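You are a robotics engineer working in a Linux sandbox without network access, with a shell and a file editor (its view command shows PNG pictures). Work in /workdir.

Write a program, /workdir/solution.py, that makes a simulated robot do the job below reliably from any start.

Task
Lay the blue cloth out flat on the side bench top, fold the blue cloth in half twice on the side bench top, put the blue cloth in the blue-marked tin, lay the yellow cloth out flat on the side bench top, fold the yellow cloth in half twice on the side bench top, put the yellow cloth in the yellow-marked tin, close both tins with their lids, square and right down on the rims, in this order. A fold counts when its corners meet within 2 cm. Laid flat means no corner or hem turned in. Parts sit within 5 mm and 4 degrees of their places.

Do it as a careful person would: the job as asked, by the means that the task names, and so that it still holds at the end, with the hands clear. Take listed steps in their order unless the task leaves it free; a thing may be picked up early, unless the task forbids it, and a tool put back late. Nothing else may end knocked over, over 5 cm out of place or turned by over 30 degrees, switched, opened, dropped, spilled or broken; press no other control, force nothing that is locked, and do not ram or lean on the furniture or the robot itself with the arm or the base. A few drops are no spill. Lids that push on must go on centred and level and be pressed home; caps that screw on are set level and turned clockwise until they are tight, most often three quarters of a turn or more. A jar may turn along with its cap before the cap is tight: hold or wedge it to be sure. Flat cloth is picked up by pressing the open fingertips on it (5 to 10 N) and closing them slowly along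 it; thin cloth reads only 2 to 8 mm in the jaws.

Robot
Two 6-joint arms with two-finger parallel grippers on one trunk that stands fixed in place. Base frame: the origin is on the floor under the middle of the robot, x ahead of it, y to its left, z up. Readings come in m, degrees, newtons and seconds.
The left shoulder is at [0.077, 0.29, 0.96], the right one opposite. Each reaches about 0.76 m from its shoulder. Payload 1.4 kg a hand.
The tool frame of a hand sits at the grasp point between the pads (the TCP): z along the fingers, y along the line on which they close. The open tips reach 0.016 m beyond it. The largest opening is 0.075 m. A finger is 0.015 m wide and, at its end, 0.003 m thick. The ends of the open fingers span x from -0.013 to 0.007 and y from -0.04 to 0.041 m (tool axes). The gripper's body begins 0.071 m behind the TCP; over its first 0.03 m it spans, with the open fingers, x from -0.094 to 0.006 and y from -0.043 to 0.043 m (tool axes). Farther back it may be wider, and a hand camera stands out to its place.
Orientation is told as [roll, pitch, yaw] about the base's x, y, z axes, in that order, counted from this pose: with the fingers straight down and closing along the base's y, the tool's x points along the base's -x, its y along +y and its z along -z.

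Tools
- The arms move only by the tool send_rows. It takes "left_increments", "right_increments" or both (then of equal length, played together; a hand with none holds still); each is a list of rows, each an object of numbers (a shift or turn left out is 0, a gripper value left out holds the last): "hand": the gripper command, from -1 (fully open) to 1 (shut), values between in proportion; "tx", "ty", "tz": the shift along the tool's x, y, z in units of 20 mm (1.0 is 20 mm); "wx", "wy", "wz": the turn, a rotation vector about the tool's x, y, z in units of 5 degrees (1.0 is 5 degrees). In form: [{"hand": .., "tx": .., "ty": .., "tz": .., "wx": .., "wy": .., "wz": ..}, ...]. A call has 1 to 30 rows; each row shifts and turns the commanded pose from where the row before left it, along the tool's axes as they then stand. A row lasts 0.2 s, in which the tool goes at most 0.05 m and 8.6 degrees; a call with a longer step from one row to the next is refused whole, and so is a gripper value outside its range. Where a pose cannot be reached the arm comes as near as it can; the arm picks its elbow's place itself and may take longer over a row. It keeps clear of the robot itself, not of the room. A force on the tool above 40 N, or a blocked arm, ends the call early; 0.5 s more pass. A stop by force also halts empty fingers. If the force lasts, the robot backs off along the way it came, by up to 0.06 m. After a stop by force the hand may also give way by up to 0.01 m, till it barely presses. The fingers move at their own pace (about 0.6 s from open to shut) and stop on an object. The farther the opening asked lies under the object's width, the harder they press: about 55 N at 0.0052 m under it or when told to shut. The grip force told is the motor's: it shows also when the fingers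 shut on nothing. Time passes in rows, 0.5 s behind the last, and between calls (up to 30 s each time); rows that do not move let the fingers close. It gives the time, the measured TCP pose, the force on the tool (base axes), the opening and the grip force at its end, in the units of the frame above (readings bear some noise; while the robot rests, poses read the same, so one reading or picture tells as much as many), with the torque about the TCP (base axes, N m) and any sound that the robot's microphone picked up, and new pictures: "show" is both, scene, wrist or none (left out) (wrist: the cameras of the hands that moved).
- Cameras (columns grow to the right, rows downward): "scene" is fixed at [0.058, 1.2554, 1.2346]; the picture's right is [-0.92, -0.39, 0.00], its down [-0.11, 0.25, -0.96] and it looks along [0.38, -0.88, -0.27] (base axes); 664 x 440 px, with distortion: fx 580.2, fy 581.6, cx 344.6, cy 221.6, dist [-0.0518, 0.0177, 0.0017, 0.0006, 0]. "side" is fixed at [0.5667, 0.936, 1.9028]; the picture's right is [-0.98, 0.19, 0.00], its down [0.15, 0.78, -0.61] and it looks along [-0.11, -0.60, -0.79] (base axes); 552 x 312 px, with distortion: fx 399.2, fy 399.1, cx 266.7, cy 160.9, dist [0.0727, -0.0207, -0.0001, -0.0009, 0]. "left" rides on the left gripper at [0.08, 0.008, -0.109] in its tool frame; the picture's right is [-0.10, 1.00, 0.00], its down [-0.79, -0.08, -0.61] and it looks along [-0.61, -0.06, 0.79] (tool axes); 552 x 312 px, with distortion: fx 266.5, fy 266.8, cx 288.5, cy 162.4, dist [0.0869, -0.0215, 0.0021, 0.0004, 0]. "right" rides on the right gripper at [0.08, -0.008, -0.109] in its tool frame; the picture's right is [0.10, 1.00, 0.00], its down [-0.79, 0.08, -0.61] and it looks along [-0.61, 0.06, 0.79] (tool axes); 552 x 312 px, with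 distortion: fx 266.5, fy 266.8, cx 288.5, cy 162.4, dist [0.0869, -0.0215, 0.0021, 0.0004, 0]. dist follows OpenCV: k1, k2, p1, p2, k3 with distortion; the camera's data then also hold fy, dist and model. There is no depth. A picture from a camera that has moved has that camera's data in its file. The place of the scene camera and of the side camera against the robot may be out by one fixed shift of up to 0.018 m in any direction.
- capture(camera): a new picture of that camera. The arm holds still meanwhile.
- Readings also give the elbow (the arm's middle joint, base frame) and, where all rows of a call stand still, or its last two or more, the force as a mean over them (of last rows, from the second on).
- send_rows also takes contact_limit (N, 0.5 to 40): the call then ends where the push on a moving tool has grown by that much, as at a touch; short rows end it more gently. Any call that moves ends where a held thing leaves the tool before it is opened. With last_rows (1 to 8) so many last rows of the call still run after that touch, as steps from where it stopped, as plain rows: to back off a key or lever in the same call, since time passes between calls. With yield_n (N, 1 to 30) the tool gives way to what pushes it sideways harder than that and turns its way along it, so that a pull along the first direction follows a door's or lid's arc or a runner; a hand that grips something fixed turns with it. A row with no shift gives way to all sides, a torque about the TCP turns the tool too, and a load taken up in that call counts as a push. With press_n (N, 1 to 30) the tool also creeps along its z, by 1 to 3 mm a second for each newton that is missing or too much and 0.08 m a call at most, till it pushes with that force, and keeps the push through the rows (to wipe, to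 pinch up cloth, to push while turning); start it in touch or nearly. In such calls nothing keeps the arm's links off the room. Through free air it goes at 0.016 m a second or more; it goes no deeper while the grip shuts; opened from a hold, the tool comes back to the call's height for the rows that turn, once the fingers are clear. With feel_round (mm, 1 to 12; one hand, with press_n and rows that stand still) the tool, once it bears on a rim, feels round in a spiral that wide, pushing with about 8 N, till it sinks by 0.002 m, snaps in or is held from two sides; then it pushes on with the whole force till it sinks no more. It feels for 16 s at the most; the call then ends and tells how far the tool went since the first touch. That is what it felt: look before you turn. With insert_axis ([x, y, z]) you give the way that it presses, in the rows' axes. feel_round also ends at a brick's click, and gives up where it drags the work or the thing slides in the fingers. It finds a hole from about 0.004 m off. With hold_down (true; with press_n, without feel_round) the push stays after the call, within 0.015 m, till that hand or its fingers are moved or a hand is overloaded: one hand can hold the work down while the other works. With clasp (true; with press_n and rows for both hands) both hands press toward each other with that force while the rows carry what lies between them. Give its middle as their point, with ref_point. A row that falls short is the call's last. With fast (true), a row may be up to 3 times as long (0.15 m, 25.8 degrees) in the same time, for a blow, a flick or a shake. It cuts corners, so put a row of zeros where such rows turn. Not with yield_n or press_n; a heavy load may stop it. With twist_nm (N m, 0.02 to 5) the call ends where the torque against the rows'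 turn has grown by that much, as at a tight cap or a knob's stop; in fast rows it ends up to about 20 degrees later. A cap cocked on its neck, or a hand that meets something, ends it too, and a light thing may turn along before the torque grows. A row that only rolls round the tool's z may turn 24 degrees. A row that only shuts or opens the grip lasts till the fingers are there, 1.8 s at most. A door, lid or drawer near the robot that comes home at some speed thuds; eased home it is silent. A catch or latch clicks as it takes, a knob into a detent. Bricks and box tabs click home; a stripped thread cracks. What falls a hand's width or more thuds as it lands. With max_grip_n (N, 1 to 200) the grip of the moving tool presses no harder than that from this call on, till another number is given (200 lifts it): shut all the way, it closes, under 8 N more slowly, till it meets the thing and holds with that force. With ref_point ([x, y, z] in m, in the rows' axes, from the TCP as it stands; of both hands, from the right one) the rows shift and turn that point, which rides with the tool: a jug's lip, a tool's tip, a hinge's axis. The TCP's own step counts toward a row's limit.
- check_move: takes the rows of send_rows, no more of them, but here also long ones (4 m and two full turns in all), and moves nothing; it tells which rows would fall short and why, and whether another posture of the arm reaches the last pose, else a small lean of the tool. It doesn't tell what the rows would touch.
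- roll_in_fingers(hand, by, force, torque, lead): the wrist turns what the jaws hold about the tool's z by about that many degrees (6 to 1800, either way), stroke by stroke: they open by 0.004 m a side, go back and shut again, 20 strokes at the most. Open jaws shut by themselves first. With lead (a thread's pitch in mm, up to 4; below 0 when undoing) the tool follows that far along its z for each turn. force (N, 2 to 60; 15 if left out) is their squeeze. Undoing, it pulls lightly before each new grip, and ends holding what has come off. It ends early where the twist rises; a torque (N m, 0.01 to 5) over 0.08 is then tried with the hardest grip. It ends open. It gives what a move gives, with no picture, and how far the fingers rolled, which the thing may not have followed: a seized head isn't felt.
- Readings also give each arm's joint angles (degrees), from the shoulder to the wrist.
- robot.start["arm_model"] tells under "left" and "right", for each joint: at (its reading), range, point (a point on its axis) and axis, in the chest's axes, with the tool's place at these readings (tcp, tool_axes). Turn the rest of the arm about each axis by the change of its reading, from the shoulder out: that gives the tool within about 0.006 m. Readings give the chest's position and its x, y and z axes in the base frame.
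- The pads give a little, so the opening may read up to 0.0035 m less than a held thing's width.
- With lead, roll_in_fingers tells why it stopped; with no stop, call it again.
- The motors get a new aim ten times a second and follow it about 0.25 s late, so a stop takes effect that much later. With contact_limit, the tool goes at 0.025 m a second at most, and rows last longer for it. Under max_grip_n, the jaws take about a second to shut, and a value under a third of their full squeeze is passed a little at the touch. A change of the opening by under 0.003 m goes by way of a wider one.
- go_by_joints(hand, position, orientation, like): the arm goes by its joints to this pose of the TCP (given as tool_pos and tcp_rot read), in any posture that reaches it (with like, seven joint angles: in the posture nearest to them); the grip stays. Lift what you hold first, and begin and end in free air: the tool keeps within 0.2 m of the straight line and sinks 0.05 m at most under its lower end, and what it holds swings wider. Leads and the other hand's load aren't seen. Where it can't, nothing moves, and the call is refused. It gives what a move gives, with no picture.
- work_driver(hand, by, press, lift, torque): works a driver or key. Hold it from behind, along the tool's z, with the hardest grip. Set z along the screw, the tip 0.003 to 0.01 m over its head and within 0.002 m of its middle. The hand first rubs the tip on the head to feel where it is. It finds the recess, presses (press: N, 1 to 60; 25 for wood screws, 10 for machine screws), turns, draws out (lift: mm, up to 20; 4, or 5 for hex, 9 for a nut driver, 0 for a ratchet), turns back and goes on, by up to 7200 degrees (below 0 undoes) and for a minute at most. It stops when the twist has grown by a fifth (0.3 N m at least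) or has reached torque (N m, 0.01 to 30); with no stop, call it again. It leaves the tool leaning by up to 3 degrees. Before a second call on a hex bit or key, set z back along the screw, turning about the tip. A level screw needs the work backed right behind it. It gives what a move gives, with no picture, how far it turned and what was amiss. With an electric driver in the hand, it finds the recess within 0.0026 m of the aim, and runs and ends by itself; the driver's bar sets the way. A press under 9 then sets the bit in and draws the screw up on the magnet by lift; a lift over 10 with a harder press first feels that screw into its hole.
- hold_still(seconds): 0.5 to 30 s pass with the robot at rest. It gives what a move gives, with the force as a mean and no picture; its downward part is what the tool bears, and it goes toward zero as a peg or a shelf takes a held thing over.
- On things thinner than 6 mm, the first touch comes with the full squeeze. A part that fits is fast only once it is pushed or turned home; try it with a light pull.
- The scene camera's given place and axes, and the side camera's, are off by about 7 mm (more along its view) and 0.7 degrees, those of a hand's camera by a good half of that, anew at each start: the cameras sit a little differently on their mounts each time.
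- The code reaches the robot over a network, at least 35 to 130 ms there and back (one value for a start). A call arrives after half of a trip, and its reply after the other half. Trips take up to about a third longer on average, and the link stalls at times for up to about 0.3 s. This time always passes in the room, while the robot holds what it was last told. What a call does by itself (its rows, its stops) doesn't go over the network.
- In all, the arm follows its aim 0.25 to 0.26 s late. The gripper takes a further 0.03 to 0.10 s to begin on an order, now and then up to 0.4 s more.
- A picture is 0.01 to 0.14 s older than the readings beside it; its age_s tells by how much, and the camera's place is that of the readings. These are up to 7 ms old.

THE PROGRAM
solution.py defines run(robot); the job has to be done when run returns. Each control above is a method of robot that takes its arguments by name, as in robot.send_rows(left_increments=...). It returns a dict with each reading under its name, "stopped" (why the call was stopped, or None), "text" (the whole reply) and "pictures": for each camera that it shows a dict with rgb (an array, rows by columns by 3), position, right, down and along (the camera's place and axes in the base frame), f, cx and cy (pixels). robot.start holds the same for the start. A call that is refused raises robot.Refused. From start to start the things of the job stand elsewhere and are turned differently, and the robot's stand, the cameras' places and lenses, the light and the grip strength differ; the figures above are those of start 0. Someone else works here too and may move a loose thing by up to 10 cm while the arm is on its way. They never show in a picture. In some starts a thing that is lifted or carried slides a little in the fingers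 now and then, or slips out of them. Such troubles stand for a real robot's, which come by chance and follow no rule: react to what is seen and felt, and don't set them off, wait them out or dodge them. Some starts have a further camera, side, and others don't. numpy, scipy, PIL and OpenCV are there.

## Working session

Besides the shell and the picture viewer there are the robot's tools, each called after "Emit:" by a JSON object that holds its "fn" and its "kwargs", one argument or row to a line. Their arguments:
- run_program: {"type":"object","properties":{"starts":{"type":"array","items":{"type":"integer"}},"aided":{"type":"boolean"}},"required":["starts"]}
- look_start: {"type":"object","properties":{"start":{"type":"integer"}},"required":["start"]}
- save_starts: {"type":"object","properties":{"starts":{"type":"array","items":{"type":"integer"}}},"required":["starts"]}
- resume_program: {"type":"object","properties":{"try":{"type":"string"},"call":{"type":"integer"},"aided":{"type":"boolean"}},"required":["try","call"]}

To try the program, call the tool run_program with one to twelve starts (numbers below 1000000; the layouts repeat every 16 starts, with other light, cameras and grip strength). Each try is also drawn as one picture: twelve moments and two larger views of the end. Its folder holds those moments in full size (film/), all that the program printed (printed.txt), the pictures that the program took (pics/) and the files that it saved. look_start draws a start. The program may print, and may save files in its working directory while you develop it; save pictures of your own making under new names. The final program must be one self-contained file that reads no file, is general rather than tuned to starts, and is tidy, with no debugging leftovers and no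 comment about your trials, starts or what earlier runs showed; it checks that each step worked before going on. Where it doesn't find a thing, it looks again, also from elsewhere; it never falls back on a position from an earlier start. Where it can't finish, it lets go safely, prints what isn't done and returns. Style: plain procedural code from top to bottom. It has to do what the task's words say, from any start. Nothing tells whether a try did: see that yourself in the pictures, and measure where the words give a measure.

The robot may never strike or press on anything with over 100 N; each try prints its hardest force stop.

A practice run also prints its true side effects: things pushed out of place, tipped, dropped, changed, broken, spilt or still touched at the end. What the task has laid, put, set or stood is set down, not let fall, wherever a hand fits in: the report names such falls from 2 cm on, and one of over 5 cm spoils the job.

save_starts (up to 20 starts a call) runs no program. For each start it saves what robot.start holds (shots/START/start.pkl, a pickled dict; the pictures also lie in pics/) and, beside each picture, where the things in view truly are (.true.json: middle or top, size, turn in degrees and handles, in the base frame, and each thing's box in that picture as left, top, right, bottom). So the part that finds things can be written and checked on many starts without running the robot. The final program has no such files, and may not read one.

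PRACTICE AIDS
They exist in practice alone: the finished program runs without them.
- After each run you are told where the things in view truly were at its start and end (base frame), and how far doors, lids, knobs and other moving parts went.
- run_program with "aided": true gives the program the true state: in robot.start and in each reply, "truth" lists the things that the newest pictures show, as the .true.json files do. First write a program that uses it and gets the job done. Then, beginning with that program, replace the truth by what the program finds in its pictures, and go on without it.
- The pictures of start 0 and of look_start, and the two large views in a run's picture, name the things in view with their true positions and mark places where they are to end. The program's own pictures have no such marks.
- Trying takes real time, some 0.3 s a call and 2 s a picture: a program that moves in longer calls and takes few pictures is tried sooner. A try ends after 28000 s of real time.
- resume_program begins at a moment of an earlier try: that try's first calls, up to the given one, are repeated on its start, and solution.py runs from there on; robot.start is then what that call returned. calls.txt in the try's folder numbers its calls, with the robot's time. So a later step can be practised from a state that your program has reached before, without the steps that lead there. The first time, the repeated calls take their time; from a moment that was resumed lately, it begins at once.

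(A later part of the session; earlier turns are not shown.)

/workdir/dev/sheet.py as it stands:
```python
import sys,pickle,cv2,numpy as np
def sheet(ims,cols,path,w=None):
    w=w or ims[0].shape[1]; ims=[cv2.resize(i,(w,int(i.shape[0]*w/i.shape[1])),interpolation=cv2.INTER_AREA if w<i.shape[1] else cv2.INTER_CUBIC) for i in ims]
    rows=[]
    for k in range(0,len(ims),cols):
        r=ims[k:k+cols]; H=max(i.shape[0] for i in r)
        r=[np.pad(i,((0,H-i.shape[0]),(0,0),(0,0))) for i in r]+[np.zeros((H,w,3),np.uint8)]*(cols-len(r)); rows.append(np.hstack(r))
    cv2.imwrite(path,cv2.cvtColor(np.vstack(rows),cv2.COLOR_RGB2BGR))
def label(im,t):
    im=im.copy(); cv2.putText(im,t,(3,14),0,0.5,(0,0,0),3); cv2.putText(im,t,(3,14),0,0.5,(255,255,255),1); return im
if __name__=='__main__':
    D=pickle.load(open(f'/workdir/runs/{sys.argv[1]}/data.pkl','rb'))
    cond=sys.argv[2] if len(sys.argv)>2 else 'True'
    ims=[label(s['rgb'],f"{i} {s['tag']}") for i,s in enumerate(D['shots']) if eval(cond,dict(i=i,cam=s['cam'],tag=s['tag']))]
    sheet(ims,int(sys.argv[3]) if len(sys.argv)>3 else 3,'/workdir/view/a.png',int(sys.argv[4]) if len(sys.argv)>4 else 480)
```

Emit:
{"fn": "run_program", "kwargs": {
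  "starts": [4,7,9,12,13,14,15,16,18,19,21,26],
  "aided": true
}}

```text
start 4: the program ran to its end; ended at 852 s after 486 calls; force stops 0; side effects: none; picture: runs/066_start4/film.png
truly, at the start (base frame, m): blue cloth middle [0.264, 0.274, 0.744], its own corners [[0.217, 0.357, 0.731], [0.272, 0.301, 0.731], [0.297, 0.221, 0.746], [0.225, 0.326, 0.731]], 30% lying open; side bench top top [0.434, 0.01, 0.73], turned -90.0 degrees; blue-marked tin top [0.304, -0.17, 0.733], turned -90.0 degrees; yellow cloth middle [0.51, 0.283, 0.744], its own corners [[0.408, 0.342, 0.732], [0.432, 0.307, 0.731], [0.611, 0.282, 0.731], [0.588, 0.325, 0.732]], 27% lying open; yellow-marked tin top [0.486, -0.17, 0.733], turned -90.0 degrees; square tin lid middle [0.279, -0.377, 0.747], turned -93.0 degrees; square tin lid middle [0.581, -0.374, 0.747], turned -97.0 degrees; strapped tin pair middle [0.395, -0.17, 0.75], turned -90.0 degrees
truly, at the end (base frame, m): blue cloth middle [0.401, 0.095, 0.732], its own corners [[0.275, -0.01, 0.733], [0.509, -0.022, 0.743], [0.533, 0.204, 0.731], [0.307, 0.212, 0.739]], 94% lying open; side bench top top [0.434, 0.01, 0.73], turned -90.0 degrees; blue-marked tin top [0.304, -0.17, 0.733], turned -90.0 degrees; yellow cloth middle [0.51, 0.283, 0.744], its own corners [[0.408, 0.343, 0.732], [0.432, 0.307, 0.731], [0.611, 0.282, 0.731], [0.588, 0.325, 0.732]], 27% lying open; yellow-marked tin top [0.486, -0.17, 0.733], turned -90.0 degrees; square tin lid middle [0.279, -0.377, 0.747], turned -93.0 degrees; square tin lid middle [0.581, -0.374, 0.747], turned -97.0 degrees; strapped tin pair middle [0.395, -0.17, 0.75], turned -90.0 degrees

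start 7: the program ran to its end; ended at 910 s after 509 calls; force stops 0; side effects: none; picture: runs/066_start7/film.png
truly, at the start (base frame, m): blue cloth middle [0.321, 0.336, 0.748], its own corners [[0.307, 0.439, 0.731], [0.319, 0.364, 0.731], [0.355, 0.255, 0.731], [0.27, 0.391, 0.731]], 30% lying open; side bench top top [0.484, -0.04, 0.73], turned -90.0 degrees; blue-marked tin top [0.354, -0.22, 0.733], turned -90.0 degrees; yellow cloth middle [0.598, 0.325, 0.744], its own corners [[0.49, 0.326, 0.735], [0.536, 0.302, 0.731], [0.724, 0.27, 0.731], [0.629, 0.424, 0.731]], 37% lying open; yellow-marked tin top [0.536, -0.22, 0.733], turned -90.0 degrees; square tin lid middle [0.344, -0.415, 0.747], turned -94.0 degrees; square tin lid middle [0.62, -0.419, 0.747], turned -96.0 degrees; strapped tin pair middle [0.445, -0.22, 0.75], turned -90.0 degrees
truly, at the end (base frame, m): blue cloth middle [0.435, 0.065, 0.733], its own corners [[0.345, 0.196, 0.731], [0.32, -0.034, 0.747], [0.459, -0.043, 0.732], [0.481, 0.167, 0.732]], 73% lying open; side bench top top [0.484, -0.04, 0.73], turned -90.0 degrees; blue-marked tin top [0.354, -0.22, 0.733], turned -90.0 degrees; yellow cloth middle [0.598, 0.325, 0.744], its own corners [[0.49, 0.326, 0.735], [0.536, 0.302, 0.731], [0.724, 0.27, 0.731], [0.629, 0.424, 0.731]], 37% lying open; yellow-marked tin top [0.536, -0.22, 0.733], turned -90.0 degrees; square tin lid middle [0.344, -0.415, 0.747], turned -94.0 degrees; square tin lid middle [0.62, -0.419, 0.747], turned -96.0 degrees; strapped tin pair middle [0.445, -0.22, 0.75], turned -90.0 degrees

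start 9: the program ran to its end; ended at 699 s after 388 calls; force stops 0; side effects: none; picture: runs/066_start9/film.png
truly, at the start (base frame, m): blue cloth middle [0.427, 0.18, 0.746], its own corners [[0.399, 0.284, 0.731], [0.412, 0.207, 0.731], [0.438, 0.054, 0.78], [0.374, 0.233, 0.731]], 33% lying open; side bench top top [0.534, -0.09, 0.73], turned -90.0 degrees; blue-marked tin top [0.404, -0.27, 0.733], turned -90.0 degrees; yellow cloth middle [0.669, 0.225, 0.744], its own corners [[0.571, 0.286, 0.734], [0.595, 0.222, 0.731], [0.757, 0.194, 0.731], [0.76, 0.288, 0.732]], 38% lying open; yellow-marked tin top [0.586, -0.27, 0.733], turned -90.0 degrees; square tin lid middle [0.384, -0.486, 0.747], turned -95.0 degrees; square tin lid middle [0.652, -0.471, 0.747], turned -98.0 degrees; strapped tin pair middle [0.495, -0.27, 0.75], turned -90.0 degrees
truly, at the end (base frame, m): blue cloth middle [0.397, 0.214, 0.739], its own corners [[0.34, 0.282, 0.731], [0.384, 0.226, 0.741], [0.389, 0.078, 0.777], [0.345, 0.278, 0.733]], 32% lying open; side bench top top [0.534, -0.09, 0.73], turned -90.0 degrees; blue-marked tin top [0.404, -0.27, 0.733], turned -90.0 degrees; yellow cloth middle [0.669, 0.225, 0.744], its own corners [[0.571, 0.286, 0.734], [0.595, 0.222, 0.731], [0.757, 0.194, 0.731], [0.76, 0.288, 0.732]], 38% lying open; yellow-marked tin top [0.586, -0.27, 0.733], turned -90.0 degrees; square tin lid middle [0.384, -0.486, 0.747], turned -95.0 degrees; square tin lid middle [0.652, -0.471, 0.747], turned -98.0 degrees; strapped tin pair middle [0.495, -0.27, 0.75], turned -90.0 degrees

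start 12: the program ran to its end; ended at 1093 s after 593 calls; force stops 0; side effects: none; picture: runs/066_start12/film.png
truly, at the start (base frame, m): blue cloth middle [0.378, 0.237, 0.743], its own corners [[0.348, 0.342, 0.731], [0.391, 0.269, 0.731], [0.391, 0.083, 0.731], [0.307, 0.282, 0.731]], 44% lying open; side bench top top [0.484, -0.04, 0.73], turned -90.0 degrees; blue-marked tin top [0.354, -0.22, 0.733], turned -90.0 degrees; yellow cloth middle [0.578, 0.267, 0.741], its own corners [[0.479, 0.34, 0.731], [0.529, 0.294, 0.731], [0.65, 0.243, 0.731], [0.651, 0.326, 0.731]], 34% lying open; yellow-marked tin top [0.536, -0.22, 0.733], turned -90.0 degrees; square tin lid middle [0.327, -0.425, 0.747], turned -89.0 degrees; square tin lid middle [0.549, -0.42, 0.747], turned -88.0 degrees; strapped tin pair middle [0.445, -0.22, 0.75], turned -90.0 degrees
truly, at the end (base frame, m): blue cloth middle [0.451, 0.064, 0.733], its own corners [[0.444, 0.144, 0.732], [0.355, 0.173, 0.748], [0.36, -0.048, 0.731], [0.472, -0.031, 0.747]], 65% lying open; side bench top top [0.484, -0.04, 0.73], turned -90.0 degrees; blue-marked tin top [0.354, -0.22, 0.733], turned -90.0 degrees; yellow cloth middle [0.578, 0.267, 0.741], its own corners [[0.479, 0.339, 0.731], [0.529, 0.294, 0.731], [0.65, 0.243, 0.731], [0.651, 0.326, 0.731]], 34% lying open; yellow-marked tin top [0.536, -0.22, 0.733], turned -90.0 degrees; square tin lid middle [0.327, -0.425, 0.747], turned -89.0 degrees; square tin lid middle [0.549, -0.42, 0.747], turned -88.0 degrees; strapped tin pair middle [0.445, -0.22, 0.75], turned -90.0 degrees

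start 13: the program ran to its end; ended at 1045 s after 537 calls; force stops 0; side effects: none; picture: runs/066_start13/film.png
truly, at the start (base frame, m): blue cloth middle [0.438, 0.181, 0.746], its own corners [[0.403, 0.288, 0.731], [0.45, 0.211, 0.73], [0.48, 0.13, 0.736], [0.364, 0.218, 0.731]], 31% lying open; side bench top top [0.534, -0.14, 0.73], turned -90.0 degrees; blue-marked tin top [0.404, -0.32, 0.733], turned -90.0 degrees; yellow cloth middle [0.658, 0.204, 0.744], its own corners [[0.538, 0.207, 0.735], [0.596, 0.169, 0.731], [0.761, 0.204, 0.731], [0.698, 0.306, 0.732]], 39% lying open; yellow-marked tin top [0.586, -0.32, 0.733], turned -90.0 degrees; square tin lid middle [0.378, -0.539, 0.747], turned -90.0 degrees; square tin lid middle [0.607, -0.54, 0.747], turned -89.0 degrees; strapped tin pair middle [0.495, -0.32, 0.75], turned -90.0 degrees
truly, at the end (base frame, m): blue cloth middle [0.416, 0.035, 0.732], its own corners [[0.531, 0.154, 0.744], [0.531, -0.079, 0.731], [0.314, -0.085, 0.733], [0.293, 0.151, 0.731]], 94% lying open; side bench top top [0.534, -0.14, 0.73], turned -90.0 degrees; blue-marked tin top [0.404, -0.32, 0.733], turned -90.0 degrees; yellow cloth middle [0.658, 0.204, 0.744], its own corners [[0.538, 0.207, 0.735], [0.596, 0.169, 0.731], [0.761, 0.204, 0.731], [0.698, 0.306, 0.732]], 39% lying open; yellow-marked tin top [0.586, -0.32, 0.733], turned -90.0 degrees; square tin lid middle [0.378, -0.539, 0.747], turned -90.0 degrees; square tin lid middle [0.607, -0.54, 0.747], turned -89.0 degrees; strapped tin pair middle [0.495, -0.32, 0.75], turned -90.0 degrees

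start 14: the program ran to its end; ended at 912 s after 503 calls; force stops 0; side effects: none; picture: runs/066_start14/film.png
truly, at the start (base frame, m): blue cloth middle [0.389, 0.355, 0.743], its own corners [[0.381, 0.455, 0.732], [0.392, 0.389, 0.731], [0.393, 0.276, 0.744], [0.354, 0.417, 0.731]], 32% lying open; side bench top top [0.484, 0.01, 0.73], turned -90.0 degrees; blue-marked tin top [0.354, -0.17, 0.733], turned -90.0 degrees; yellow cloth middle [0.603, 0.297, 0.744], its own corners [[0.499, 0.353, 0.731], [0.549, 0.312, 0.731], [0.711, 0.255, 0.731], [0.664, 0.37, 0.732]], 35% lying open; yellow-marked tin top [0.536, -0.17, 0.733], turned -90.0 degrees; square tin lid middle [0.375, -0.387, 0.747], turned -94.0 degrees; square tin lid middle [0.612, -0.377, 0.747], turned 99.0 degrees; strapped tin pair middle [0.445, -0.17, 0.75], turned -90.0 degrees
truly, at the end (base frame, m): blue cloth middle [0.425, 0.1, 0.732], its own corners [[0.55, -0.02, 0.736], [0.305, -0.02, 0.731], [0.299, 0.221, 0.731], [0.502, 0.188, 0.731]], 96% lying open; side bench top top [0.484, 0.01, 0.73], turned -90.0 degrees; blue-marked tin top [0.354, -0.17, 0.733], turned -90.0 degrees; yellow cloth middle [0.603, 0.297, 0.744], its own corners [[0.499, 0.353, 0.731], [0.549, 0.312, 0.731], [0.711, 0.255, 0.731], [0.664, 0.37, 0.732]], 35% lying open; yellow-marked tin top [0.536, -0.17, 0.733], turned -90.0 degrees; square tin lid middle [0.375, -0.387, 0.747], turned -94.0 degrees; square tin lid middle [0.612, -0.377, 0.747], turned 99.0 degrees; strapped tin pair middle [0.445, -0.17, 0.75], turned -90.0 degrees

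start 15: the program ran to its end; ended at 704 s after 385 calls; force stops 0; side effects: none; picture: runs/066_start15/film.png
truly, at the start (base frame, m): blue cloth middle [0.36, 0.285, 0.745], its own corners [[0.453, 0.33, 0.772], [0.318, 0.325, 0.771], [0.284, 0.214, 0.731], [0.431, 0.184, 0.763]], 47% lying open; side bench top top [0.484, -0.04, 0.73], turned -90.0 degrees; blue-marked tin top [0.354, -0.22, 0.733], turned -90.0 degrees; yellow cloth middle [0.518, 0.298, 0.745], its own corners [[0.416, 0.367, 0.731], [0.454, 0.3, 0.73], [0.615, 0.268, 0.731], [0.578, 0.354, 0.731]], 32% lying open; yellow-marked tin top [0.536, -0.22, 0.733], turned -90.0 degrees; square tin lid middle [0.339, -0.428, 0.747], turned -82.0 degrees; square tin lid middle [0.587, -0.415, 0.747], turned -88.0 degrees; strapped tin pair middle [0.445, -0.22, 0.75], turned -90.0 degrees
truly, at the end (base frame, m): blue cloth middle [0.391, 0.062, 0.732], its own corners [[0.352, -0.053, 0.749], [0.362, 0.167, 0.732], [0.496, 0.183, 0.738], [0.489, -0.053, 0.731]], 75% lying open; side bench top top [0.484, -0.04, 0.73], turned -90.0 degrees; blue-marked tin top [0.354, -0.22, 0.733], turned -90.0 degrees; yellow cloth middle [0.518, 0.298, 0.745], its own corners [[0.414, 0.363, 0.731], [0.454, 0.3, 0.73], [0.615, 0.268, 0.731], [0.579, 0.355, 0.731]], 32% lying open; yellow-marked tin top [0.536, -0.22, 0.733], turned -90.0 degrees; square tin lid middle [0.339, -0.428, 0.747], turned -82.0 degrees; square tin lid middle [0.587, -0.415, 0.747], turned -88.0 degrees; strapped tin pair middle [0.445, -0.22, 0.75], turned -90.0 degrees

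start 16: the program ran to its end; ended at 765 s after 396 calls; force stops 0; side effects: none; picture: runs/066_start16/film.png
truly, at the start (base frame, m): blue cloth middle [0.391, 0.293, 0.744], its own corners [[0.364, 0.39, 0.733], [0.393, 0.325, 0.731], [0.427, 0.254, 0.742], [0.334, 0.336, 0.731]], 29% lying open; side bench top top [0.534, -0.04, 0.73], turned -90.0 degrees; blue-marked tin top [0.404, -0.22, 0.733], turned -90.0 degrees; yellow cloth middle [0.631, 0.311, 0.746], its own corners [[0.539, 0.385, 0.738], [0.576, 0.339, 0.731], [0.733, 0.276, 0.731], [0.698, 0.356, 0.732]], 30% lying open; yellow-marked tin top [0.586, -0.22, 0.733], turned -90.0 degrees; square tin lid middle [0.395, -0.431, 0.747], turned -93.0 degrees; square tin lid middle [0.638, -0.43, 0.747], turned 92.0 degrees; strapped tin pair middle [0.495, -0.22, 0.75], turned -90.0 degrees
truly, at the end (base frame, m): blue cloth middle [0.39, 0.311, 0.742], its own corners [[0.367, 0.401, 0.733], [0.394, 0.343, 0.731], [0.42, 0.291, 0.744], [0.332, 0.352, 0.731]], 27% lying open; side bench top top [0.534, -0.04, 0.73], turned -90.0 degrees; blue-marked tin top [0.404, -0.22, 0.733], turned -90.0 degrees; yellow cloth middle [0.407, 0.056, 0.733], its own corners [[0.317, 0.118, 0.731], [0.295, -0.055, 0.731], [0.534, -0.054, 0.731], [0.514, 0.18, 0.732]], 90% lying open; yellow-marked tin top [0.586, -0.22, 0.733], turned -90.0 degrees; square tin lid middle [0.395, -0.431, 0.747], turned -93.0 degrees; square tin lid middle [0.638, -0.43, 0.747], turned 92.0 degrees; strapped tin pair middle [0.495, -0.22, 0.75], turned -90.0 degrees

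start 18: the program ran to its end; ended at 853 s after 455 calls; force stops 0; side effects: none; picture: runs/066_start18/film.png
truly, at the start (base frame, m): blue cloth middle [0.307, 0.226, 0.745], its own corners [[0.269, 0.335, 0.731], [0.321, 0.257, 0.731], [0.359, 0.08, 0.731], [0.24, 0.247, 0.733]], 42% lying open; side bench top top [0.484, -0.04, 0.73], turned -90.0 degrees; blue-marked tin top [0.354, -0.22, 0.733], turned -90.0 degrees; yellow cloth middle [0.537, 0.342, 0.744], its own corners [[0.426, 0.349, 0.731], [0.479, 0.336, 0.731], [0.64, 0.364, 0.731], [0.564, 0.425, 0.731]], 31% lying open; yellow-marked tin top [0.536, -0.22, 0.733], turned -90.0 degrees; square tin lid middle [0.396, -0.425, 0.747], turned -178.0 degrees; square tin lid middle [0.645, -0.42, 0.747], turned 7.0 degrees; strapped tin pair middle [0.445, -0.22, 0.75], turned -90.0 degrees
truly, at the end (base frame, m): blue cloth middle [0.31, 0.223, 0.743], its own corners [[0.277, 0.334, 0.731], [0.323, 0.258, 0.731], [0.358, 0.081, 0.731], [0.232, 0.242, 0.733]], 46% lying open; side bench top top [0.484, -0.04, 0.73], turned -90.0 degrees; blue-marked tin top [0.354, -0.22, 0.733], turned -90.0 degrees; yellow cloth middle [0.364, 0.012, 0.734], its own corners [[0.411, -0.14, 0.731], [0.362, -0.081, 0.733], [0.36, 0.129, 0.734], [0.483, 0.082, 0.742]], 64% lying open; yellow-marked tin top [0.536, -0.22, 0.733], turned -90.0 degrees; square tin lid middle [0.396, -0.425, 0.747], turned -178.0 degrees; square tin lid middle [0.645, -0.42, 0.747], turned 7.0 degrees; strapped tin pair middle [0.445, -0.22, 0.75], turned -90.0 degrees

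start 19: the program ran to its end; ended at 766 s after 433 calls; force stops 0; side effects: none; picture: runs/066_start19/film.png
truly, at the start (base frame, m): blue cloth middle [0.424, 0.277, 0.746], its own corners [[0.38, 0.375, 0.731], [0.444, 0.299, 0.731], [0.45, 0.131, 0.749], [0.364, 0.331, 0.731]], 36% lying open; side bench top top [0.534, -0.04, 0.73], turned -90.0 degrees; blue-marked tin top [0.404, -0.22, 0.733], turned -90.0 degrees; yellow cloth middle [0.658, 0.287, 0.741], its own corners [[0.542, 0.34, 0.734], [0.587, 0.294, 0.731], [0.758, 0.257, 0.731], [0.744, 0.356, 0.731]], 39% lying open; yellow-marked tin top [0.586, -0.22, 0.733], turned -90.0 degrees; square tin lid middle [0.422, -0.431, 0.747], turned -99.0 degrees; square tin lid middle [0.666, -0.428, 0.747], turned -169.0 degrees; strapped tin pair middle [0.495, -0.22, 0.75], turned -90.0 degrees
truly, at the end (base frame, m): blue cloth middle [0.42, 0.281, 0.744], its own corners [[0.382, 0.384, 0.731], [0.444, 0.302, 0.73], [0.449, 0.145, 0.745], [0.348, 0.333, 0.731]], 38% lying open; side bench top top [0.534, -0.04, 0.73], turned -90.0 degrees; blue-marked tin top [0.404, -0.221, 0.733], turned -90.0 degrees; yellow cloth middle [0.574, -0.172, 0.754], its own corners [[0.579, -0.07, 0.731], [0.647, -0.102, 0.736], [0.508, -0.154, 0.735], [0.524, -0.149, 0.751]], 32% lying open; yellow-marked tin top [0.586, -0.22, 0.733], turned -90.0 degrees; square tin lid middle [0.422, -0.431, 0.747], turned -99.0 degrees; square tin lid middle [0.666, -0.428, 0.747], turned -169.0 degrees; strapped tin pair middle [0.495, -0.22, 0.75], turned -90.0 degrees

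start 21: the program ran to its end; ended at 741 s after 417 calls; force stops 0; side effects: none; picture: runs/066_start21/film.png
truly, at the start (base frame, m): blue cloth middle [0.34, 0.295, 0.741], its own corners [[0.304, 0.392, 0.736], [0.334, 0.327, 0.731], [0.371, 0.203, 0.74], [0.282, 0.344, 0.731]], 32% lying open; side bench top top [0.434, -0.04, 0.73], turned -90.0 degrees; blue-marked tin top [0.304, -0.22, 0.733], turned -90.0 degrees; yellow cloth middle [0.548, 0.312, 0.747], its own corners [[0.43, 0.311, 0.735], [0.488, 0.284, 0.73], [0.657, 0.321, 0.731], [0.598, 0.381, 0.731]], 30% lying open; yellow-marked tin top [0.486, -0.22, 0.733], turned -90.0 degrees; square tin lid middle [0.286, -0.438, 0.747], turned -85.0 degrees; square tin lid middle [0.564, -0.436, 0.747], turned -92.0 degrees; strapped tin pair middle [0.395, -0.22, 0.75], turned -90.0 degrees
truly, at the end (base frame, m): blue cloth middle [0.339, 0.295, 0.741], its own corners [[0.307, 0.393, 0.736], [0.335, 0.327, 0.731], [0.356, 0.225, 0.737], [0.281, 0.346, 0.731]], 33% lying open; side bench top top [0.434, -0.04, 0.73], turned -90.0 degrees; blue-marked tin top [0.304, -0.22, 0.733], turned -90.0 degrees; yellow cloth middle [0.354, 0.018, 0.737], its own corners [[0.273, 0.0, 0.731], [0.256, -0.081, 0.74], [0.468, -0.054, 0.739], [0.401, 0.094, 0.733]], 53% lying open; yellow-marked tin top [0.486, -0.22, 0.733], turned -90.0 degrees; square tin lid middle [0.286, -0.438, 0.747], turned -85.0 degrees; square tin lid middle [0.564, -0.436, 0.747], turned -92.0 degrees; strapped tin pair middle [0.395, -0.22, 0.75], turned -90.0 degrees

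start 26: the program ran to its end; ended at 990 s after 533 calls; force stops 0; side effects: none; picture: runs/066_start26/film.png
truly, at the start (base frame, m): blue cloth middle [0.312, 0.219, 0.747], its own corners [[0.277, 0.302, 0.731], [0.298, 0.254, 0.733], [0.345, 0.179, 0.75], [0.261, 0.262, 0.731]], 28% lying open; side bench top top [0.484, -0.04, 0.73], turned -90.0 degrees; blue-marked tin top [0.354, -0.22, 0.733], turned -90.0 degrees; yellow cloth middle [0.494, 0.258, 0.747], its own corners [[0.381, 0.281, 0.736], [0.438, 0.251, 0.731], [0.593, 0.273, 0.731], [0.544, 0.329, 0.742]], 26% lying open; yellow-marked tin top [0.536, -0.22, 0.733], turned -90.0 degrees; square tin lid middle [0.327, -0.416, 0.747], turned -88.0 degrees; square tin lid middle [0.583, -0.432, 0.747], turned -85.0 degrees; strapped tin pair middle [0.445, -0.22, 0.75], turned -90.0 degrees
truly, at the end (base frame, m): blue cloth middle [0.307, 0.229, 0.745], its own corners [[0.279, 0.312, 0.731], [0.296, 0.264, 0.734], [0.328, 0.197, 0.749], [0.258, 0.276, 0.731]], 28% lying open; side bench top top [0.484, -0.04, 0.73], turned -90.0 degrees; blue-marked tin top [0.354, -0.22, 0.733], turned -90.0 degrees; yellow cloth middle [0.532, -0.177, 0.757], its own corners [[0.509, -0.092, 0.738], [0.466, -0.169, 0.735], [0.458, -0.162, 0.744], [0.595, -0.089, 0.762]], 30% lying open; yellow-marked tin top [0.536, -0.221, 0.733], turned -90.0 degrees; square tin lid middle [0.327, -0.416, 0.747], turned -88.0 degrees; square tin lid middle [0.583, -0.432, 0.747], turned -85.0 degrees; strapped tin pair middle [0.445, -0.221, 0.75], turned -90.0 degrees
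```

```bash
cd /workdir/dev && for s in 4 7 9; do ./L 066_start$s "state|flat\?|plan|cut short|isn't|stroked|stance|swept|fold|extent|left behind" 150; done
```

```text
== 066_start4
[83] state open 0.3 top 45 sides [ 32 78 85 128.] diag [158 53.] z [ 1 1 16 1.]
[83] plan: way -1 cost 11.8 yaws [44 45.] {'kind': 0}
[92] move cut short: stopped in row 10 (left hand): the held thing left the tool
[114] the cloth isn't where it was seen
[131] state open 0.31 top 35 sides [ 23 85 84 132.] diag [155 62.] z [ 1 0 22 2.]
[131] plan: way 1 cost 13.8 yaws [-49 55.] {'kind': 0}
[140] move cut short: stopped in row 14 (left hand): the held thing left the tool
[147] the cloth isn't where it was seen
[165] state open 0.3 top 36 sides [ 31 88 79 133.] diag [144 66.] z [ 1 0 23 2.]
[165] plan: way 1 cost 15.4 yaws [-51 55.] {'kind': 0}
[174] move cut short: stopped in row 4 (left hand): the held thing left the tool
[175] move cut short: stopped in row 6 (left hand): the held thing left the tool
[176] move cut short: stopped in row 6 (left hand): the held thing left the tool
[215] state open 0.52 top 23 sides [ 30 101 190 228.] diag [228 126.] z [ 1 14 7 3.]
[215] plan: way -1 cost 4.9 yaws [ 21 -48.] {'kind': 0}
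[223] move cut short: stopped in row 14 (left hand): the held thing left the tool
[230] the cloth isn't where it was seen
[248] state open 0.51 top 25 sides [ 30 100 187 227.] diag [225 126.] z [ 2 12 7 2.]
[248] plan: way -1 cost 8.2 yaws [ 25 -42.] {'kind': 0}
[263] the cloth isn't where it was seen
[280] state open 0.49 top 26 sides [ 32 99 154 226.] diag [221 123.] z [ 3 1 11 2.]
[280] plan: way -1 cost 8.6 yaws [ 31 -46.] {'kind': 0}
[295] the cloth isn't where it was seen
[312] state open 0.46 top 27 sides [ 31 103 144 220.] diag [213 127.] z [ 2 14 17 2.]
[312] plan: way -1 cost 8.9 yaws [ 48 -17.] {'kind': 0}
[355] state open 0.76 top 31 sides [230 100 223 223.] diag [244 293.] z [ 2 15 3 31.]
[355] plan: way 1 cost 3.8 yaws [-41 49.] {'kind': 0}
[368] the cloth isn't where it was seen
[385] state open 0.76 top 24 sides [224 101 232 222.] diag [246 294.] z [ 1 14 1 23.]
[385] plan: way 1 cost 4.5 yaws [ 1 44.] {'kind': 0}
[429] state open 0.93 top 22 sides [239 241 231 206.] diag [330 317.] z [ 2 12 1 10.]
[429] flat? area 0.97 hem 0.96 0.9 [ 3 9 -3 34 12 20.] [110 97 98 118.] [1.5 1.3 2.2 2.6]
[439] stroked ('r', array([0.32, 0.2 ]), 33, ' 17,0.5 F -3,4') ('l', array([0.5 , 0.18]), 33, ' 21,-3.3 F -5,3 ')
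[441] move cut short: out of reach
[455] state open 0.97 top 13 sides [238 241 228 238.] diag [347 321.] z [ 4 13 1 9.]
[455] flat? area 1.01 hem 0.93 0.0 [ 2 7 -3 3 -5 12.] [119 104 89 132.] [2.2 0.2 2.2 2.8]
[455] plan: way -1 cost 1.7 yaws [ 44 -47.] {'kind': 1}
[482] the cloth isn't where it was seen
== 066_start7
[80] state open 0.3 top 53 sides [ 61 76 115 160.] diag [190 56.] z [1 1 1 1.]
[80] plan: way 1 cost 11.1 yaws [-33 53.] {'kind': 0}
[87] the cloth isn't where it was seen
[101] state open 0.32 top 46 sides [ 65 81 117 166.] diag [199 63.] z [1 1 1 2.]
[101] plan: way -1 cost 8.8 yaws [41 55.] {'kind': 0}
[116] the cloth isn't where it was seen
[133] state open 0.35 top 47 sides [ 68 87 118 181.] diag [204 78.] z [1 0 2 2.]
[133] plan: way 1 cost 11.3 yaws [-30 55.] {'kind': 0}
[143] the cloth isn't where it was seen
[157] state open 0.35 top 47 sides [ 69 87 118 182.] diag [204 79.] z [1 0 2 2.]
[157] plan: way 1 cost 14.2 yaws [-29 55.] {'kind': 0}
[167] the cloth isn't where it was seen
[181] state open 0.35 top 47 sides [ 69 87 118 182.] diag [204 80.] z [1 0 2 2.]
[181] plan: way -1 cost 16.8 yaws [43 45.] {'kind': 0}
[190] move cut short: stopped in row 14 (left hand): the held thing left the tool
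[197] the cloth isn't where it was seen
[215] state open 0.37 top 47 sides [ 64 90 120 191.] diag [210 85.] z [1 0 2 1.]
[215] plan: way 1 cost 18.2 yaws [-40 55.] {'kind': 0}
[222] the cloth isn't where it was seen
[236] state open 0.37 top 47 sides [ 64 90 120 191.] diag [210 86.] z [1 0 2 1.]
[236] plan: way -1 cost 19.7 yaws [47 48.] {'kind': 0}
[280] state open 0.88 top 26 sides [237 223 208 215.] diag [333 289.] z [ 2 1 24 1.]
[280] flat? area 0.93 hem 0.93 -0.1 [20 14 22 4 9 35.] [ 84 174 95 105.] [ 1.7 -0.4 2.6 2.5]
[280] plan: way -1 cost 1.1 yaws [ 44 -41.] {'kind': 1}
[349] state open 0.95 top 11 sides [243 225 207 226.] diag [328 307.] z [3 1 1 2.]
[349] flat? area 1.00 hem 0.93 0.0 [ 8 17 18 -3 11 18.] [177 177 97 116.] [ 2.3 -0.2 2.5 2.8]
[349] plan: way 1 cost 3.6 yaws [-38 -41.] {'kind': 2}
[361] the cloth isn't where it was seen
[378] state open 0.95 top 14 sides [231 225 213 218.] diag [330 296.] z [3 1 1 1.]
[378] flat? area 1.00 hem 0.94 0.1 [18 13 15 10 10 30.] [162 172 95 114.] [2.3 0.2 2.7 1.7]
[378] plan: way -1 cost 6.3 yaws [ 52 -48.] {'kind': 3}
[435] state open 0.96 top 13 sides [240 223 216 242.] diag [340 311.] z [2 1 1 3.]
[435] flat? area 1.02 hem 0.93 0.7 [-1 18 10 1 3 18.] [107 175 94 101.] [2.3 0.6 2.8 2.7]
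[436] plan: way -1 cost 0.9 yaws [ 50 -38.] {'flip': True}
[484] state open 0.74 top 21 sides [141 225 129 211.] diag [275 235.] z [ 1 15 2 2.]
[484] flat? area 0.79 hem 0.64 -0.7 [13 11 50 54 57 31.] [174 116 93 95.] [-0.6 -0.5 -0.3 2.9]
[493] swept 0 right gap 0.0 tilt -1.3 outer 17,2.8 inner 17,2.8 F -3,-1 T 0.02
[508] state open 0.73 top 21 sides [139 232 140 211.] diag [265 258.] z [ 1 17 2 2.]
[508] flat? area 0.78 hem 0.61 -0.6 [-1 7 53 55 35 41.] [139 109 94 99.] [ 0.2 0.1 -0.3 2.9]
== 066_start9
[80] state open 0.33 top 50 sides [ 57 78 163 196.] diag [238 46.] z [ 1 1 50 1.]
[80] plan: way -1 cost 5.2 yaws [ 40 -55.] {'kind': 0}
[92] the cloth isn't where it was seen
[109] state open 0.34 top 50 sides [ 61 80 164 201.] diag [242 53.] z [ 1 5 50 1.]
[109] plan: way -1 cost 3.4 yaws [ 43 -38.] {'kind': 0}
[124] the cloth isn't where it was seen
[141] state open 0.34 top 49 sides [ 54 78 166 205.] diag [243 51.] z [ 1 4 49 1.]
[141] plan: way -1 cost 8.7 yaws [ 50 -27.] {'kind': 0}
[147] move cut short: stopped in row 16 (left hand): the held thing left the tool
[154] the cloth isn't where it was seen
[172] state open 0.35 top 49 sides [ 51 77 165 206.] diag [241 55.] z [ 1 6 49 1.]
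[172] plan: way -1 cost 11.9 yaws [ 44 -35.] {'kind': 0}
[184] the cloth isn't where it was seen
[201] state open 0.34 top 47 sides [ 47 79 164 207.] diag [241 59.] z [ 1 4 47 2.]
[201] plan: way -1 cost 12.3 yaws [ 44 -21.] {'kind': 0}
[209] the cloth isn't where it was seen
[223] state open 0.34 top 47 sides [ 47 79 164 207.] diag [241 59.] z [ 1 4 47 2.]
[223] plan: way -1 cost 14.9 yaws [ 45 -36.] {'kind': 0}
[235] the cloth isn't where it was seen
[252] state open 0.35 top 45 sides [ 51 81 168 210.] diag [247 53.] z [ 1 3 45 1.]
[252] plan: way -1 cost 15.1 yaws [ 40 -26.] {'kind': 0}
[264] the cloth isn't where it was seen
[281] state open 0.34 top 45 sides [ 52 80 168 209.] diag [247 54.] z [ 1 4 45 1.]
[281] plan: way -1 cost 18.5 yaws [ 45 -30.] {'kind': 0}
[289] the cloth isn't where it was seen
[303] state open 0.34 top 45 sides [ 54 80 168 209.] diag [247 55.] z [ 1 4 45 1.]
[303] plan: way 1 cost 23.2 yaws [-46 47.] {'kind': 0}
[322] move cut short: stopped in row 10 (left hand): the held thing left the tool
[330] the cloth isn't where it was seen
[348] state open 0.31 top 45 sides [ 13 73 156 213.] diag [224 65.] z [ 1 7 45 1.]
[348] plan: way -1 cost 15.1 yaws [ 47 -38.] {'kind': 0}
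[363] the cloth isn't where it was seen
[380] state open 0.32 top 47 sides [ 7 72 152 209.] diag [215 65.] z [ 1 11 47 3.]
[380] plan: way -1 cost 12.0 yaws [ 43 -26.] {'kind': 0}
[387] the cloth isn't where it was seen
```

```bash
cd /workdir/dev && cat ../runs/066_start*/log.txt | grep -B1 "isn't" | grep follow | sed 's/.*follow//' | tr '\n' ';'; echo; ./L 066_start9 "" 170 | sed -n 1,30p
```

```text
 [27 33] 0.94; [ 1 35] 0.70; [13 25] 0.93; [-17  19] 0.98; [ 4 -6] 0.89; [-20 -18] 0.93; [-5 19] 0.85; [10  8] 0.94; [19 16] 0.94; [-10  34] 0.93; [ 0 35] 0.88; [-18  16] 0.88; [-7 21] 0.96; [ 5 17] 0.96; [10 22] 0.94; [21 23] 0.91; [-23  -1] 0.77; [12 16] 0.85; [2 8] 0.94; [-2  6] 0.81; [9 4] 0.84; [2 1] 0.93; [-9 34] 0.93; [-1  1] 0.94; [-2 24] 0.96; [-6 35] 0.87; [1 3] 0.99; [2 3] 0.96; [27 -7] 0.87; [7 3] 0.93; [ 5 18] 0.95; [19 24] 0.86; [-23   5] 0.66; [-35   6] 0.64; [-35   5] 0.92; [12 10] 0.98; [4 7] 0.94; [35 20] 0.45; [-10  18] 0.82; [ 1 11] 0.96; [ 4 11] 0.96; [-8 10] 0.96; [-2 11] 0.96; [-19  17] 0.97; [13  5] 0.96; [-3 35] 0.72; [12 16] 0.92; [ 4 24] 0.79; [ 2 33] 0.77; [35 18] 0.77; [35 22] 0.91; [17 34] 0.66; [0 0] 0.06; [24 22] 0.68; [16 22] 0.73;
== 066_start9
[60] calibrated on 484 sightings, misfit 0.28, bench top at 0.729
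[67] bench 0.268583860776146 0.7845838607761464 {'blue': array([0.414, 0.16 ]), 'yellow': array([0.676, 0.21 ])}
[68] COLOUR blue {'part': 0.4, 'aside': 0, 'f4': 0.35, 'p4': 12}
[80] state open 0.33 top 50 sides [ 57 78 163 196.] diag [238 46.] z [ 1 1 50 1.]
[80] plan: way -1 cost 5.2 yaws [ 40 -55.] {'kind': 0}
[83] follow [-3 -1] 0.94
[87] pinch left [0.38 0.22] yaw 47 lean 0 corner 3 off 13 gap 1.9 tilt 1.4 outer 4,-0.9 inner 6,-0.8 F -0,10 T 0.07
[92] follow [13 5] 0.96
[92] the cloth isn't where it was seen
[109] state open 0.34 top 50 sides [ 61 80 164 201.] diag [242 53.] z [ 1 5 50 1.]
[109] plan: way -1 cost 3.4 yaws [ 43 -38.] {'kind': 0}
[112] follow [-2 0] 0.88
[119] pinch left [0.36 0.23] yaw 62 lean 0 corner 3 off 18 gap 1.9 tilt 0.5 outer 1,-0.8 inner 3,-0.8 F -0,10 T 0.06
[124] follow [-3 35] 0.72
[124] the cloth isn't where it was seen
[141] state open 0.34 top 49 sides [ 54 78 166 205.] diag [243 51.] z [ 1 4 49 1.]
[141] plan: way -1 cost 8.7 yaws [ 50 -27.] {'kind': 0}
[144] follow [-2 0] 0.88
[147] move cut short: stopped in row 16 (left hand): the held thing left the tool
[149] pinch left [0.36 0.24] yaw 63 lean 0 corner 3 off 13 gap 1.9 tilt 0.5 outer 1,-0.4 inner 3,-0.4 F 0,5 T 0.02
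[154] follow [12 16] 0.92
[154] the cloth isn't where it was seen
[172] state open 0.35 top 49 sides [ 51 77 165 206.] diag [241 55.] z [ 1 6 49 1.]
[172] plan: way -1 cost 11.9 yaws [ 44 -35.] {'kind': 0}
[175] follow [-3 0] 0.90
[179] pinch left [0.35 0.24] yaw 63 lean 0 corner 3 off 7 gap 2.2 tilt 1.0 outer 2,-0.4 inner 4,-0.4 F 1,10 T 0.00
[184] follow [ 4 24] 0.79
[184] the cloth isn't where it was seen
[201] state open 0.34 top 47 sides [ 47 79 164 207.] diag [241 59.] z [ 1 4 47 2.]
```

```bash
cd /workdir/dev && cat off.py zoom.py ortho.py; ls ../old
```

```text
import sys,glob,pickle,os; sys.path.insert(0,'/workdir/dev')
import lib; from lib import *
from sheet import sheet,label
np.set_printoptions(precision=3,suppress=True,linewidth=200)
def runs(pat): return sorted(os.path.basename(os.path.dirname(f)) for f in glob.glob(f'/workdir/runs/{pat}*/data.pkl'))
def load(run):
    D=pickle.load(open(f'/workdir/runs/{run}/data.pkl','rb')); ARMS.update(D['ARMS']); STATE.clear(); STATE.update(D['STATE'])
    for v in D['views']: v['rgb']=cv2.imdecode(v['png'],1)
    return D
def tr(v,name):
    t=[t for t in v['truth'] or [] if t['name']==name]; return t[0] if t else None
if __name__=='__main__':
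    ims=[]
    for r in (runs(sys.argv[1][:-1]) if sys.argv[1][-1]=='*' else sys.argv[1].split(',')):
        D=load(r); cond=sys.argv[2] if len(sys.argv)>2 else 'True'
        ims+=[label(s['rgb'],f"{r[4:]} {i} {s['tag'][-30:]}") for i,s in enumerate(D['views']) if eval(cond,dict(i=i,n=len(D['views']),cam=s['hand'],tag=s['tag'],call=s['call']))]
    sheet(ims,int(sys.argv[3]) if len(sys.argv)>3 else 3,'/workdir/view/a.png',int(sys.argv[4]) if len(sys.argv)>4 else 480)
from off import *
ims=[]
for r in (runs(sys.argv[1][:-1]) if sys.argv[1][-1]=='*' else sys.argv[1].split(',')):
    D=load(r)
    for i,v in enumerate(D['views']):
        if eval(sys.argv[2],dict(i=i,tag=v['tag'],cam=v['hand'],n=len(D['views']),call=v['call'])):
            col=v.get('colour') or STATE.get('colour','blue'); b=blobs(opened(tint(v,col),3),50)
            if not b: continue
            rr,cc=np.nonzero(b[0]); h=max(np.ptp(rr),np.ptp(cc))//2+15; a,c=(rr.min()+rr.max())//2,(cc.min()+cc.max())//2
            im=np.pad(v['rgb'],((h,h),(h,h),(0,0)))[a:a+2*h,c:c+2*h].astype(float); im=im*200/np.percentile(v['rgb'][b[0]].max(1),80)
            ims.append(label(cv2.resize(np.clip(im,0,255).astype(np.uint8),(400,400),interpolation=cv2.INTER_CUBIC),f"{r[:3]} {r[9:]} {i} "+v['tag'][-14:]))
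sheet(ims,int(sys.argv[3]),'/workdir/view/a.png',int(sys.argv[4]))
from off import *
def mine(P):
    P=np.array(P,float); R,t=STATE['fix']; return P[...,:2]@R.T+t
def surveys(D):
    S=[s for s in D['shapes'] if s[3]=='survey_cloth']
    return [s for s,n in zip(S,S[1:]+[None]) if n is None or n[0][0]!=s[0][0]]
def ortho(D,s,half=0.15,px=300):
    V=[D['views'][i] for i in s[0]]; col=s[1][0]; sh=cloth_shape(V,*s[1],**s[2])
    if sh is None: return np.zeros((px,px,3),np.uint8),None,V
    mid=(sh['outline'].min(0)+sh['outline'].max(0))/2; half=min(half,np.ptp(sh['outline'],axis=0).max()/2+0.02); step=2*half/px; P=grid(mid,half,step,0.002)
    W=[];I=[]
    for v in V:
        way=v['place']-P; w=sample(v,np.pad(~grown(ARMS[v['hand']]['fingers'],9)[2:-2,2:-2],2),P)*(way[...,2]*.25**3/(way*way).sum(2)**2)**6
        im=sample(v,v['rgb'],P); im*=170/np.median(v['rgb'][tint(v,col)].max(1)) if tint(v,col).any() else 1
        W.append(w[...,None]); I.append(im)
    im=np.clip((np.array(I)*W).sum(0)/(np.sum(W,0)+1e-20),0,255).astype(np.uint8)[:px,:px].copy()
    t=[tr(v,col+' cloth') for v in V]; t=[x for x in t if x]
    if t and 'fix' in STATE:
        for c in mine(t[-1]['own_corners']):
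            r,cc=(c-P[0,0,:2])/step; cv2.circle(im,(int(cc),int(r)),2,(255,0,0),-1)
    return np.ascontiguousarray(im[::-1,::-1]),sh,V
if __name__=='__main__':
    ims=[]; cols=int(sys.argv[3]); px=int(sys.argv[4])
    for r in (runs(sys.argv[1][:-1]) if sys.argv[1][-1]=='*' else [sys.argv[1][:3]+'_start'+x for x in sys.argv[1][4:].split(',')]):
        D=load(r); S=surveys(D)
        for i,s in enumerate(S):
            if eval(sys.argv[2],dict(i=i,n=len(S),call=D['views'][s[0][-1]]['call'],tag=D['views'][s[0][-1]]['tag'],col=s[1][0])):
                im,sh,V=ortho(D,s,px=px); ims.append(label(im,f"{r[9:]} #{i} [{V[-1]['call']}]"))
    sheet(ims,cols,'/workdir/view/a.png',px)
p4_b.py
p4_c.py
p4_e.py
p4_hold.py
p5_b.py
p5_c.py
p5_d.py
p5_flat.py
p6_c.py
p6_d.py
p6_e.py
p6_fold.py
p6_tuft.py
```

```bash
cd /workdir/dev && for s in 12 13 14 15; do ./L 066_start$s "state|flat\?|plan|isn't|stroked|stance|swept|fold|extent|left behind|short: [^s]|short: stopped.*(force|robot)" 130 | sed 's/state open/S/; s/the cloth isn.t where it was seen/ISNT/; s/plan: way/P/; s/array//g; s/{.kind.: 0}//' | awk '/ S 0\.[1-7]/{print $1,$2,$3; next}{print}' | tr '\n' '~' | sed 's/~\[[0-9]*\] \(P\|ISNT\)/ \1/g' | tr '~' '\n'; done
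```

```text
== 066_start12
[83] S 0.44 P -1 cost 5.3 yaws [ 39 -44.] 
[125] S 0.69 P -1 cost 4.7 yaws [ 52 -45.] 
[167] S 0.87 top 27 sides [180 224 168 173.] diag [300 218.] z [1 1 1 1.]
[167] flat? area 0.90 hem 0.76 0.0 [12 -1 55 76 29 68.] [175 176 100 173.] [ 0.3 -0.1 1.7 0 ] P 1 cost 5.8 yaws [-51 39.] {'kind': 1} ISNT
[210] S 0.83 top 27 sides [130 192 205 192.] diag [285 213.] z [1 1 1 1.]
[210] flat? area 0.86 hem 0.78 -0.1 [75 24 24 53 50 78.] [127 179 121 144.] [ 2.4 -0 0.1 0.6] P -1 cost 0.8 yaws [ 45 -39.] 
[250] S 0.83 top 23 sides [173 217 172 167.] diag [294 213.] z [5 1 1 1.]
[250] flat? area 0.85 hem 0.77 -0.0 [68 26 35 43 40 86.] [171 173 118 171.] [0.9 0.4 3 0.1] P 1 cost 5.3 yaws [-39 51.]  ISNT
[294] S 0.8 top 22 sides [168 178 213 184.] diag [311 201.] z [11 1 7 1.]
[294] flat? area 0.84 hem 0.72 0.1 [59 55 15 32 23 94.] [147 165 96 175.] [1.2 0.4 2.1 0 ] P 1 cost 5.8 yaws [-50 39.]  ISNT
[341] S 0.75 P 1 cost 6.1 yaws [-49 44.] 
[355] move cut short: out of reach
[356] move cut short: out of reach
[373] S 0.77 P 1 cost 7.4 yaws [-51 44.] 
[432] S 0.88 top 20 sides [214 208 187 205.] diag [320 250.] z [ 6 10 4 18.]
[432] flat? area 0.92 hem 0.71 -0.2 [25 46 28 26 66 25.] [149 90 179 98.] [-0.1 -0.2 -0.2 3 ] P -1 cost 5.2 yaws [ 44 -46.] {'kind': 2} ISNT
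[476] S 0.87 top 24 sides [187 197 186 220.] diag [306 250.] z [ 4 10 8 18.]
[476] flat? area 0.90 hem 0.81 -0.2 [50 39 12 36 62 35.] [137 96 177 120.] [ 0.3 2.2 -0.1 1.9] P 1 cost 5.4 yaws [-40 39.] {'kind': 3} ISNT
[492] S 0.87 top 24 sides [187 197 186 220.] diag [306 250.] z [ 4 10 8 18.]
[492] flat? area 0.89 hem 0.79 0.1 [51 45 12 32 63 35.] [132 92 168 131.] [0.2 2.7 0.2 0.9] P -1 cost 4.9 yaws [ 45 -38.] {'flip': True}
[536] S 0.67
[536] flat? area 0.69 hem 0.65 -0.3 [ 2 2 78 101 55 61.] [107 90 95 156.] [ 2.6 -0.2 -0.3 -0.6]
[549] swept 3 left gap 0.0 tilt -0.3 outer 24,1.2 inner 24,1.2 F -2,-2 T 0.03
[564] S 0.68
[564] flat? area 0.70 hem 0.68 -0.1 [ 5 1 76 81 54 52.] [123 94 97 167.] [ 2.8 -0.2 -0.2 2.8]
[577] swept 3 left gap 0.0 tilt -1.9 outer 15,0.6 inner 15,0.6 F -3,2 T -0.02
[592] S 0.65
[592] flat? area 0.65 hem 0.66 -0.3 [17 4 77 94 73 54.] [115 94 137 169.] [ 2 -0.5 -0.2 2.5]
== 066_start13
[80] S 0.31 P -1 cost 7.0 yaws [ 41 -29.]  ISNT
[112] S 0.35 P -1 cost 8.4 yaws [ 36 -46.] 
[155] S 0.47 P 1 cost 2.6 yaws [-45 31.] 
[204] S 0.43 P -1 cost 7.2 yaws [43 -6.] 
[245] S 0.41 P 1 cost 7.0 yaws [-9 46.] 
[294] S 0.72 P -1 cost 4.7 yaws [ 40 -45.]  ISNT
[324] S 0.72 P 1 cost 4.9 yaws [-43 53.]  ISNT
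[353] S 0.72 P -1 cost 7.2 yaws [-26 -49.] 
[410] S 0.89 top 19 sides [238 237 220 224.] diag [335 313.] z [ 1 4 8 11.]
[410] flat? area 0.94 hem 0.92 0.1 [25 7 21 10 15 30.] [ 72 141 96 101.] [-0.1 2.5 2.5 1.9] P 1 cost 1.5 yaws [-41 50.] {'kind': 1} ISNT
[456] S 0.85 top 28 sides [203 220 218 230.] diag [304 312.] z [ 1 1 9 11.]
[456] flat? area 0.92 hem 0.77 -0.9 [ 8 23 24 39 34 32.] [ 94 158 107 95.] [-0.1 1.7 -0.5 2.9] P -1 cost 5.4 yaws [ 41 -51.] {'kind': 2}
[512] S 0.94 top 15 sides [239 232 227 237.] diag [333 328.] z [13 1 5 5.]
[512] flat? area 1.02 hem 0.87 -0.4 [ 1 16 12 1 7 15.] [111 147 99 99.] [2.9 1.8 1.7 2.8] P -1 cost 1.4 yaws [ 42 -45.] {'kind': 3}
== 066_start14
[83] S 0.32 P -1 cost 7.6 yaws [48 55.]  ISNT
[127] S 0.33 P -1 cost 9.4 yaws [47 55.]  ISNT
[157] S 0.33
[184] S 0.4 P 1 cost 10.3 yaws [-40 40.] 
[248] S 0.54 P -1 cost 4.8 yaws [ 31 -40.]  ISNT
[278] S 0.53 P -1 cost 8.6 yaws [ 34 -48.] 
[318] S 0.88 top 23 sides [215 230 192 180.] diag [319 253.] z [7 0 8 2.]
[318] flat? area 0.94 hem 0.77 -0.5 [28 10 9 39 45 18.] [172 99 162 84.] [ 1.4 -0.4 -0.7 0.5] P -1 cost 5.5 yaws [ 43 -44.] {'kind': 1} ISNT
[351] S 0.82 top 36 sides [210 227 160 160.] diag [290 238.] z [7 0 1 2.]
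[351] flat? area 0.88 hem 0.85 -0.4 [62 11 11 58 57 48.] [157 116 158 99.] [ 1.6 1.3 -0.6 1.3] P 1 cost 5.4 yaws [-43 48.]  ISNT
[380] S 0.81 top 37 sides [193 230 180 159.] diag [300 230.] z [7 0 1 2.]
[380] flat? area 0.87 hem 0.76 -0.2 [45 66 11 18 60 38.] [170 96 177 119.] [ 0.9 -0 0.9 2 ] P -1 cost 8.5 yaws [ 43 -42.] 
[423] S 0.86 top 29 sides [195 242 205 175.] diag [317 252.] z [6 1 1 1.]
[423] flat? area 0.89 hem 0.83 -0.5 [35 62 -3 8 46 23.] [122 95 169 121.] [ 2.4 2.3 -0.1 2.2] P -1 cost 1.6 yaws [ 42 -42.] {'kind': 2}
[469] S 0.94 top 16 sides [221 241 225 191.] diag [340 276.] z [6 1 1 1.]
[469] flat? area 1.01 hem 0.91 -0.1 [13 2 -3 33 34 -1.] [129 98 119 126.] [2.9 1.9 0 2.9] P -1 cost 1.4 yaws [ 51 -39.] {'kind': 3}
== 066_start15
[80] S 0.47 P 1 cost 12.0 yaws [-40 38.] 
[152] S 0.67 P -1 cost 1.7 yaws [ 45 -29.] 
[218] S 0.91 top 16 sides [233 240 184 201.] diag [275 325.] z [ 9 3 1 16.]
[218] flat? area 0.96 hem 0.86 -0.3 [35 6 21 -4 36 7.] [130 103 83 102.] [-0.1 -0.3 1.2 2.8] P 1 cost 3.6 yaws [-41 -43.] {'kind': 1}
[263] S 0.95 top 20 sides [221 234 235 223.] diag [317 328.] z [20 3 1 15.]
[263] flat? area 1.02 hem 0.84 -0.2 [18 4 5 5 11 10.] [136 89 97 124.] [-0.9 1.2 -0 2.8] P -1 cost 5.6 yaws [ 45 -44.] {'kind': 2}
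[307] S 0.97 top 18 sides [225 236 240 235.] diag [333 329.] z [18 3 1 13.]
[307] flat? area 1.04 hem 0.89 0.6 [ 6 3 -0 1 6 0.] [145 89 109 100.] [0.3 0.8 1.3 2.3] P 1 cost 1.6 yaws [-48 41.] {'kind': 3} ISNT
[337] S 0.96 top 19 sides [223 226 230 235.] diag [329 316.] z [19 3 1 13.]
[337] flat? area 1.02 hem 0.94 0.6 [10 12 1 11 21 3.] [147 102 116 105.] [0.5 1.5 2 1.8] P 1 cost 1.0 yaws [-48 40.] {'flip': True}
[383] S 0.75
[383] flat? area 0.77 hem 0.64 -0.5 [-1 8 59 59 39 44.] [103 131 106 109.] [-0.6 -0.5 2.7 -0.2]
```

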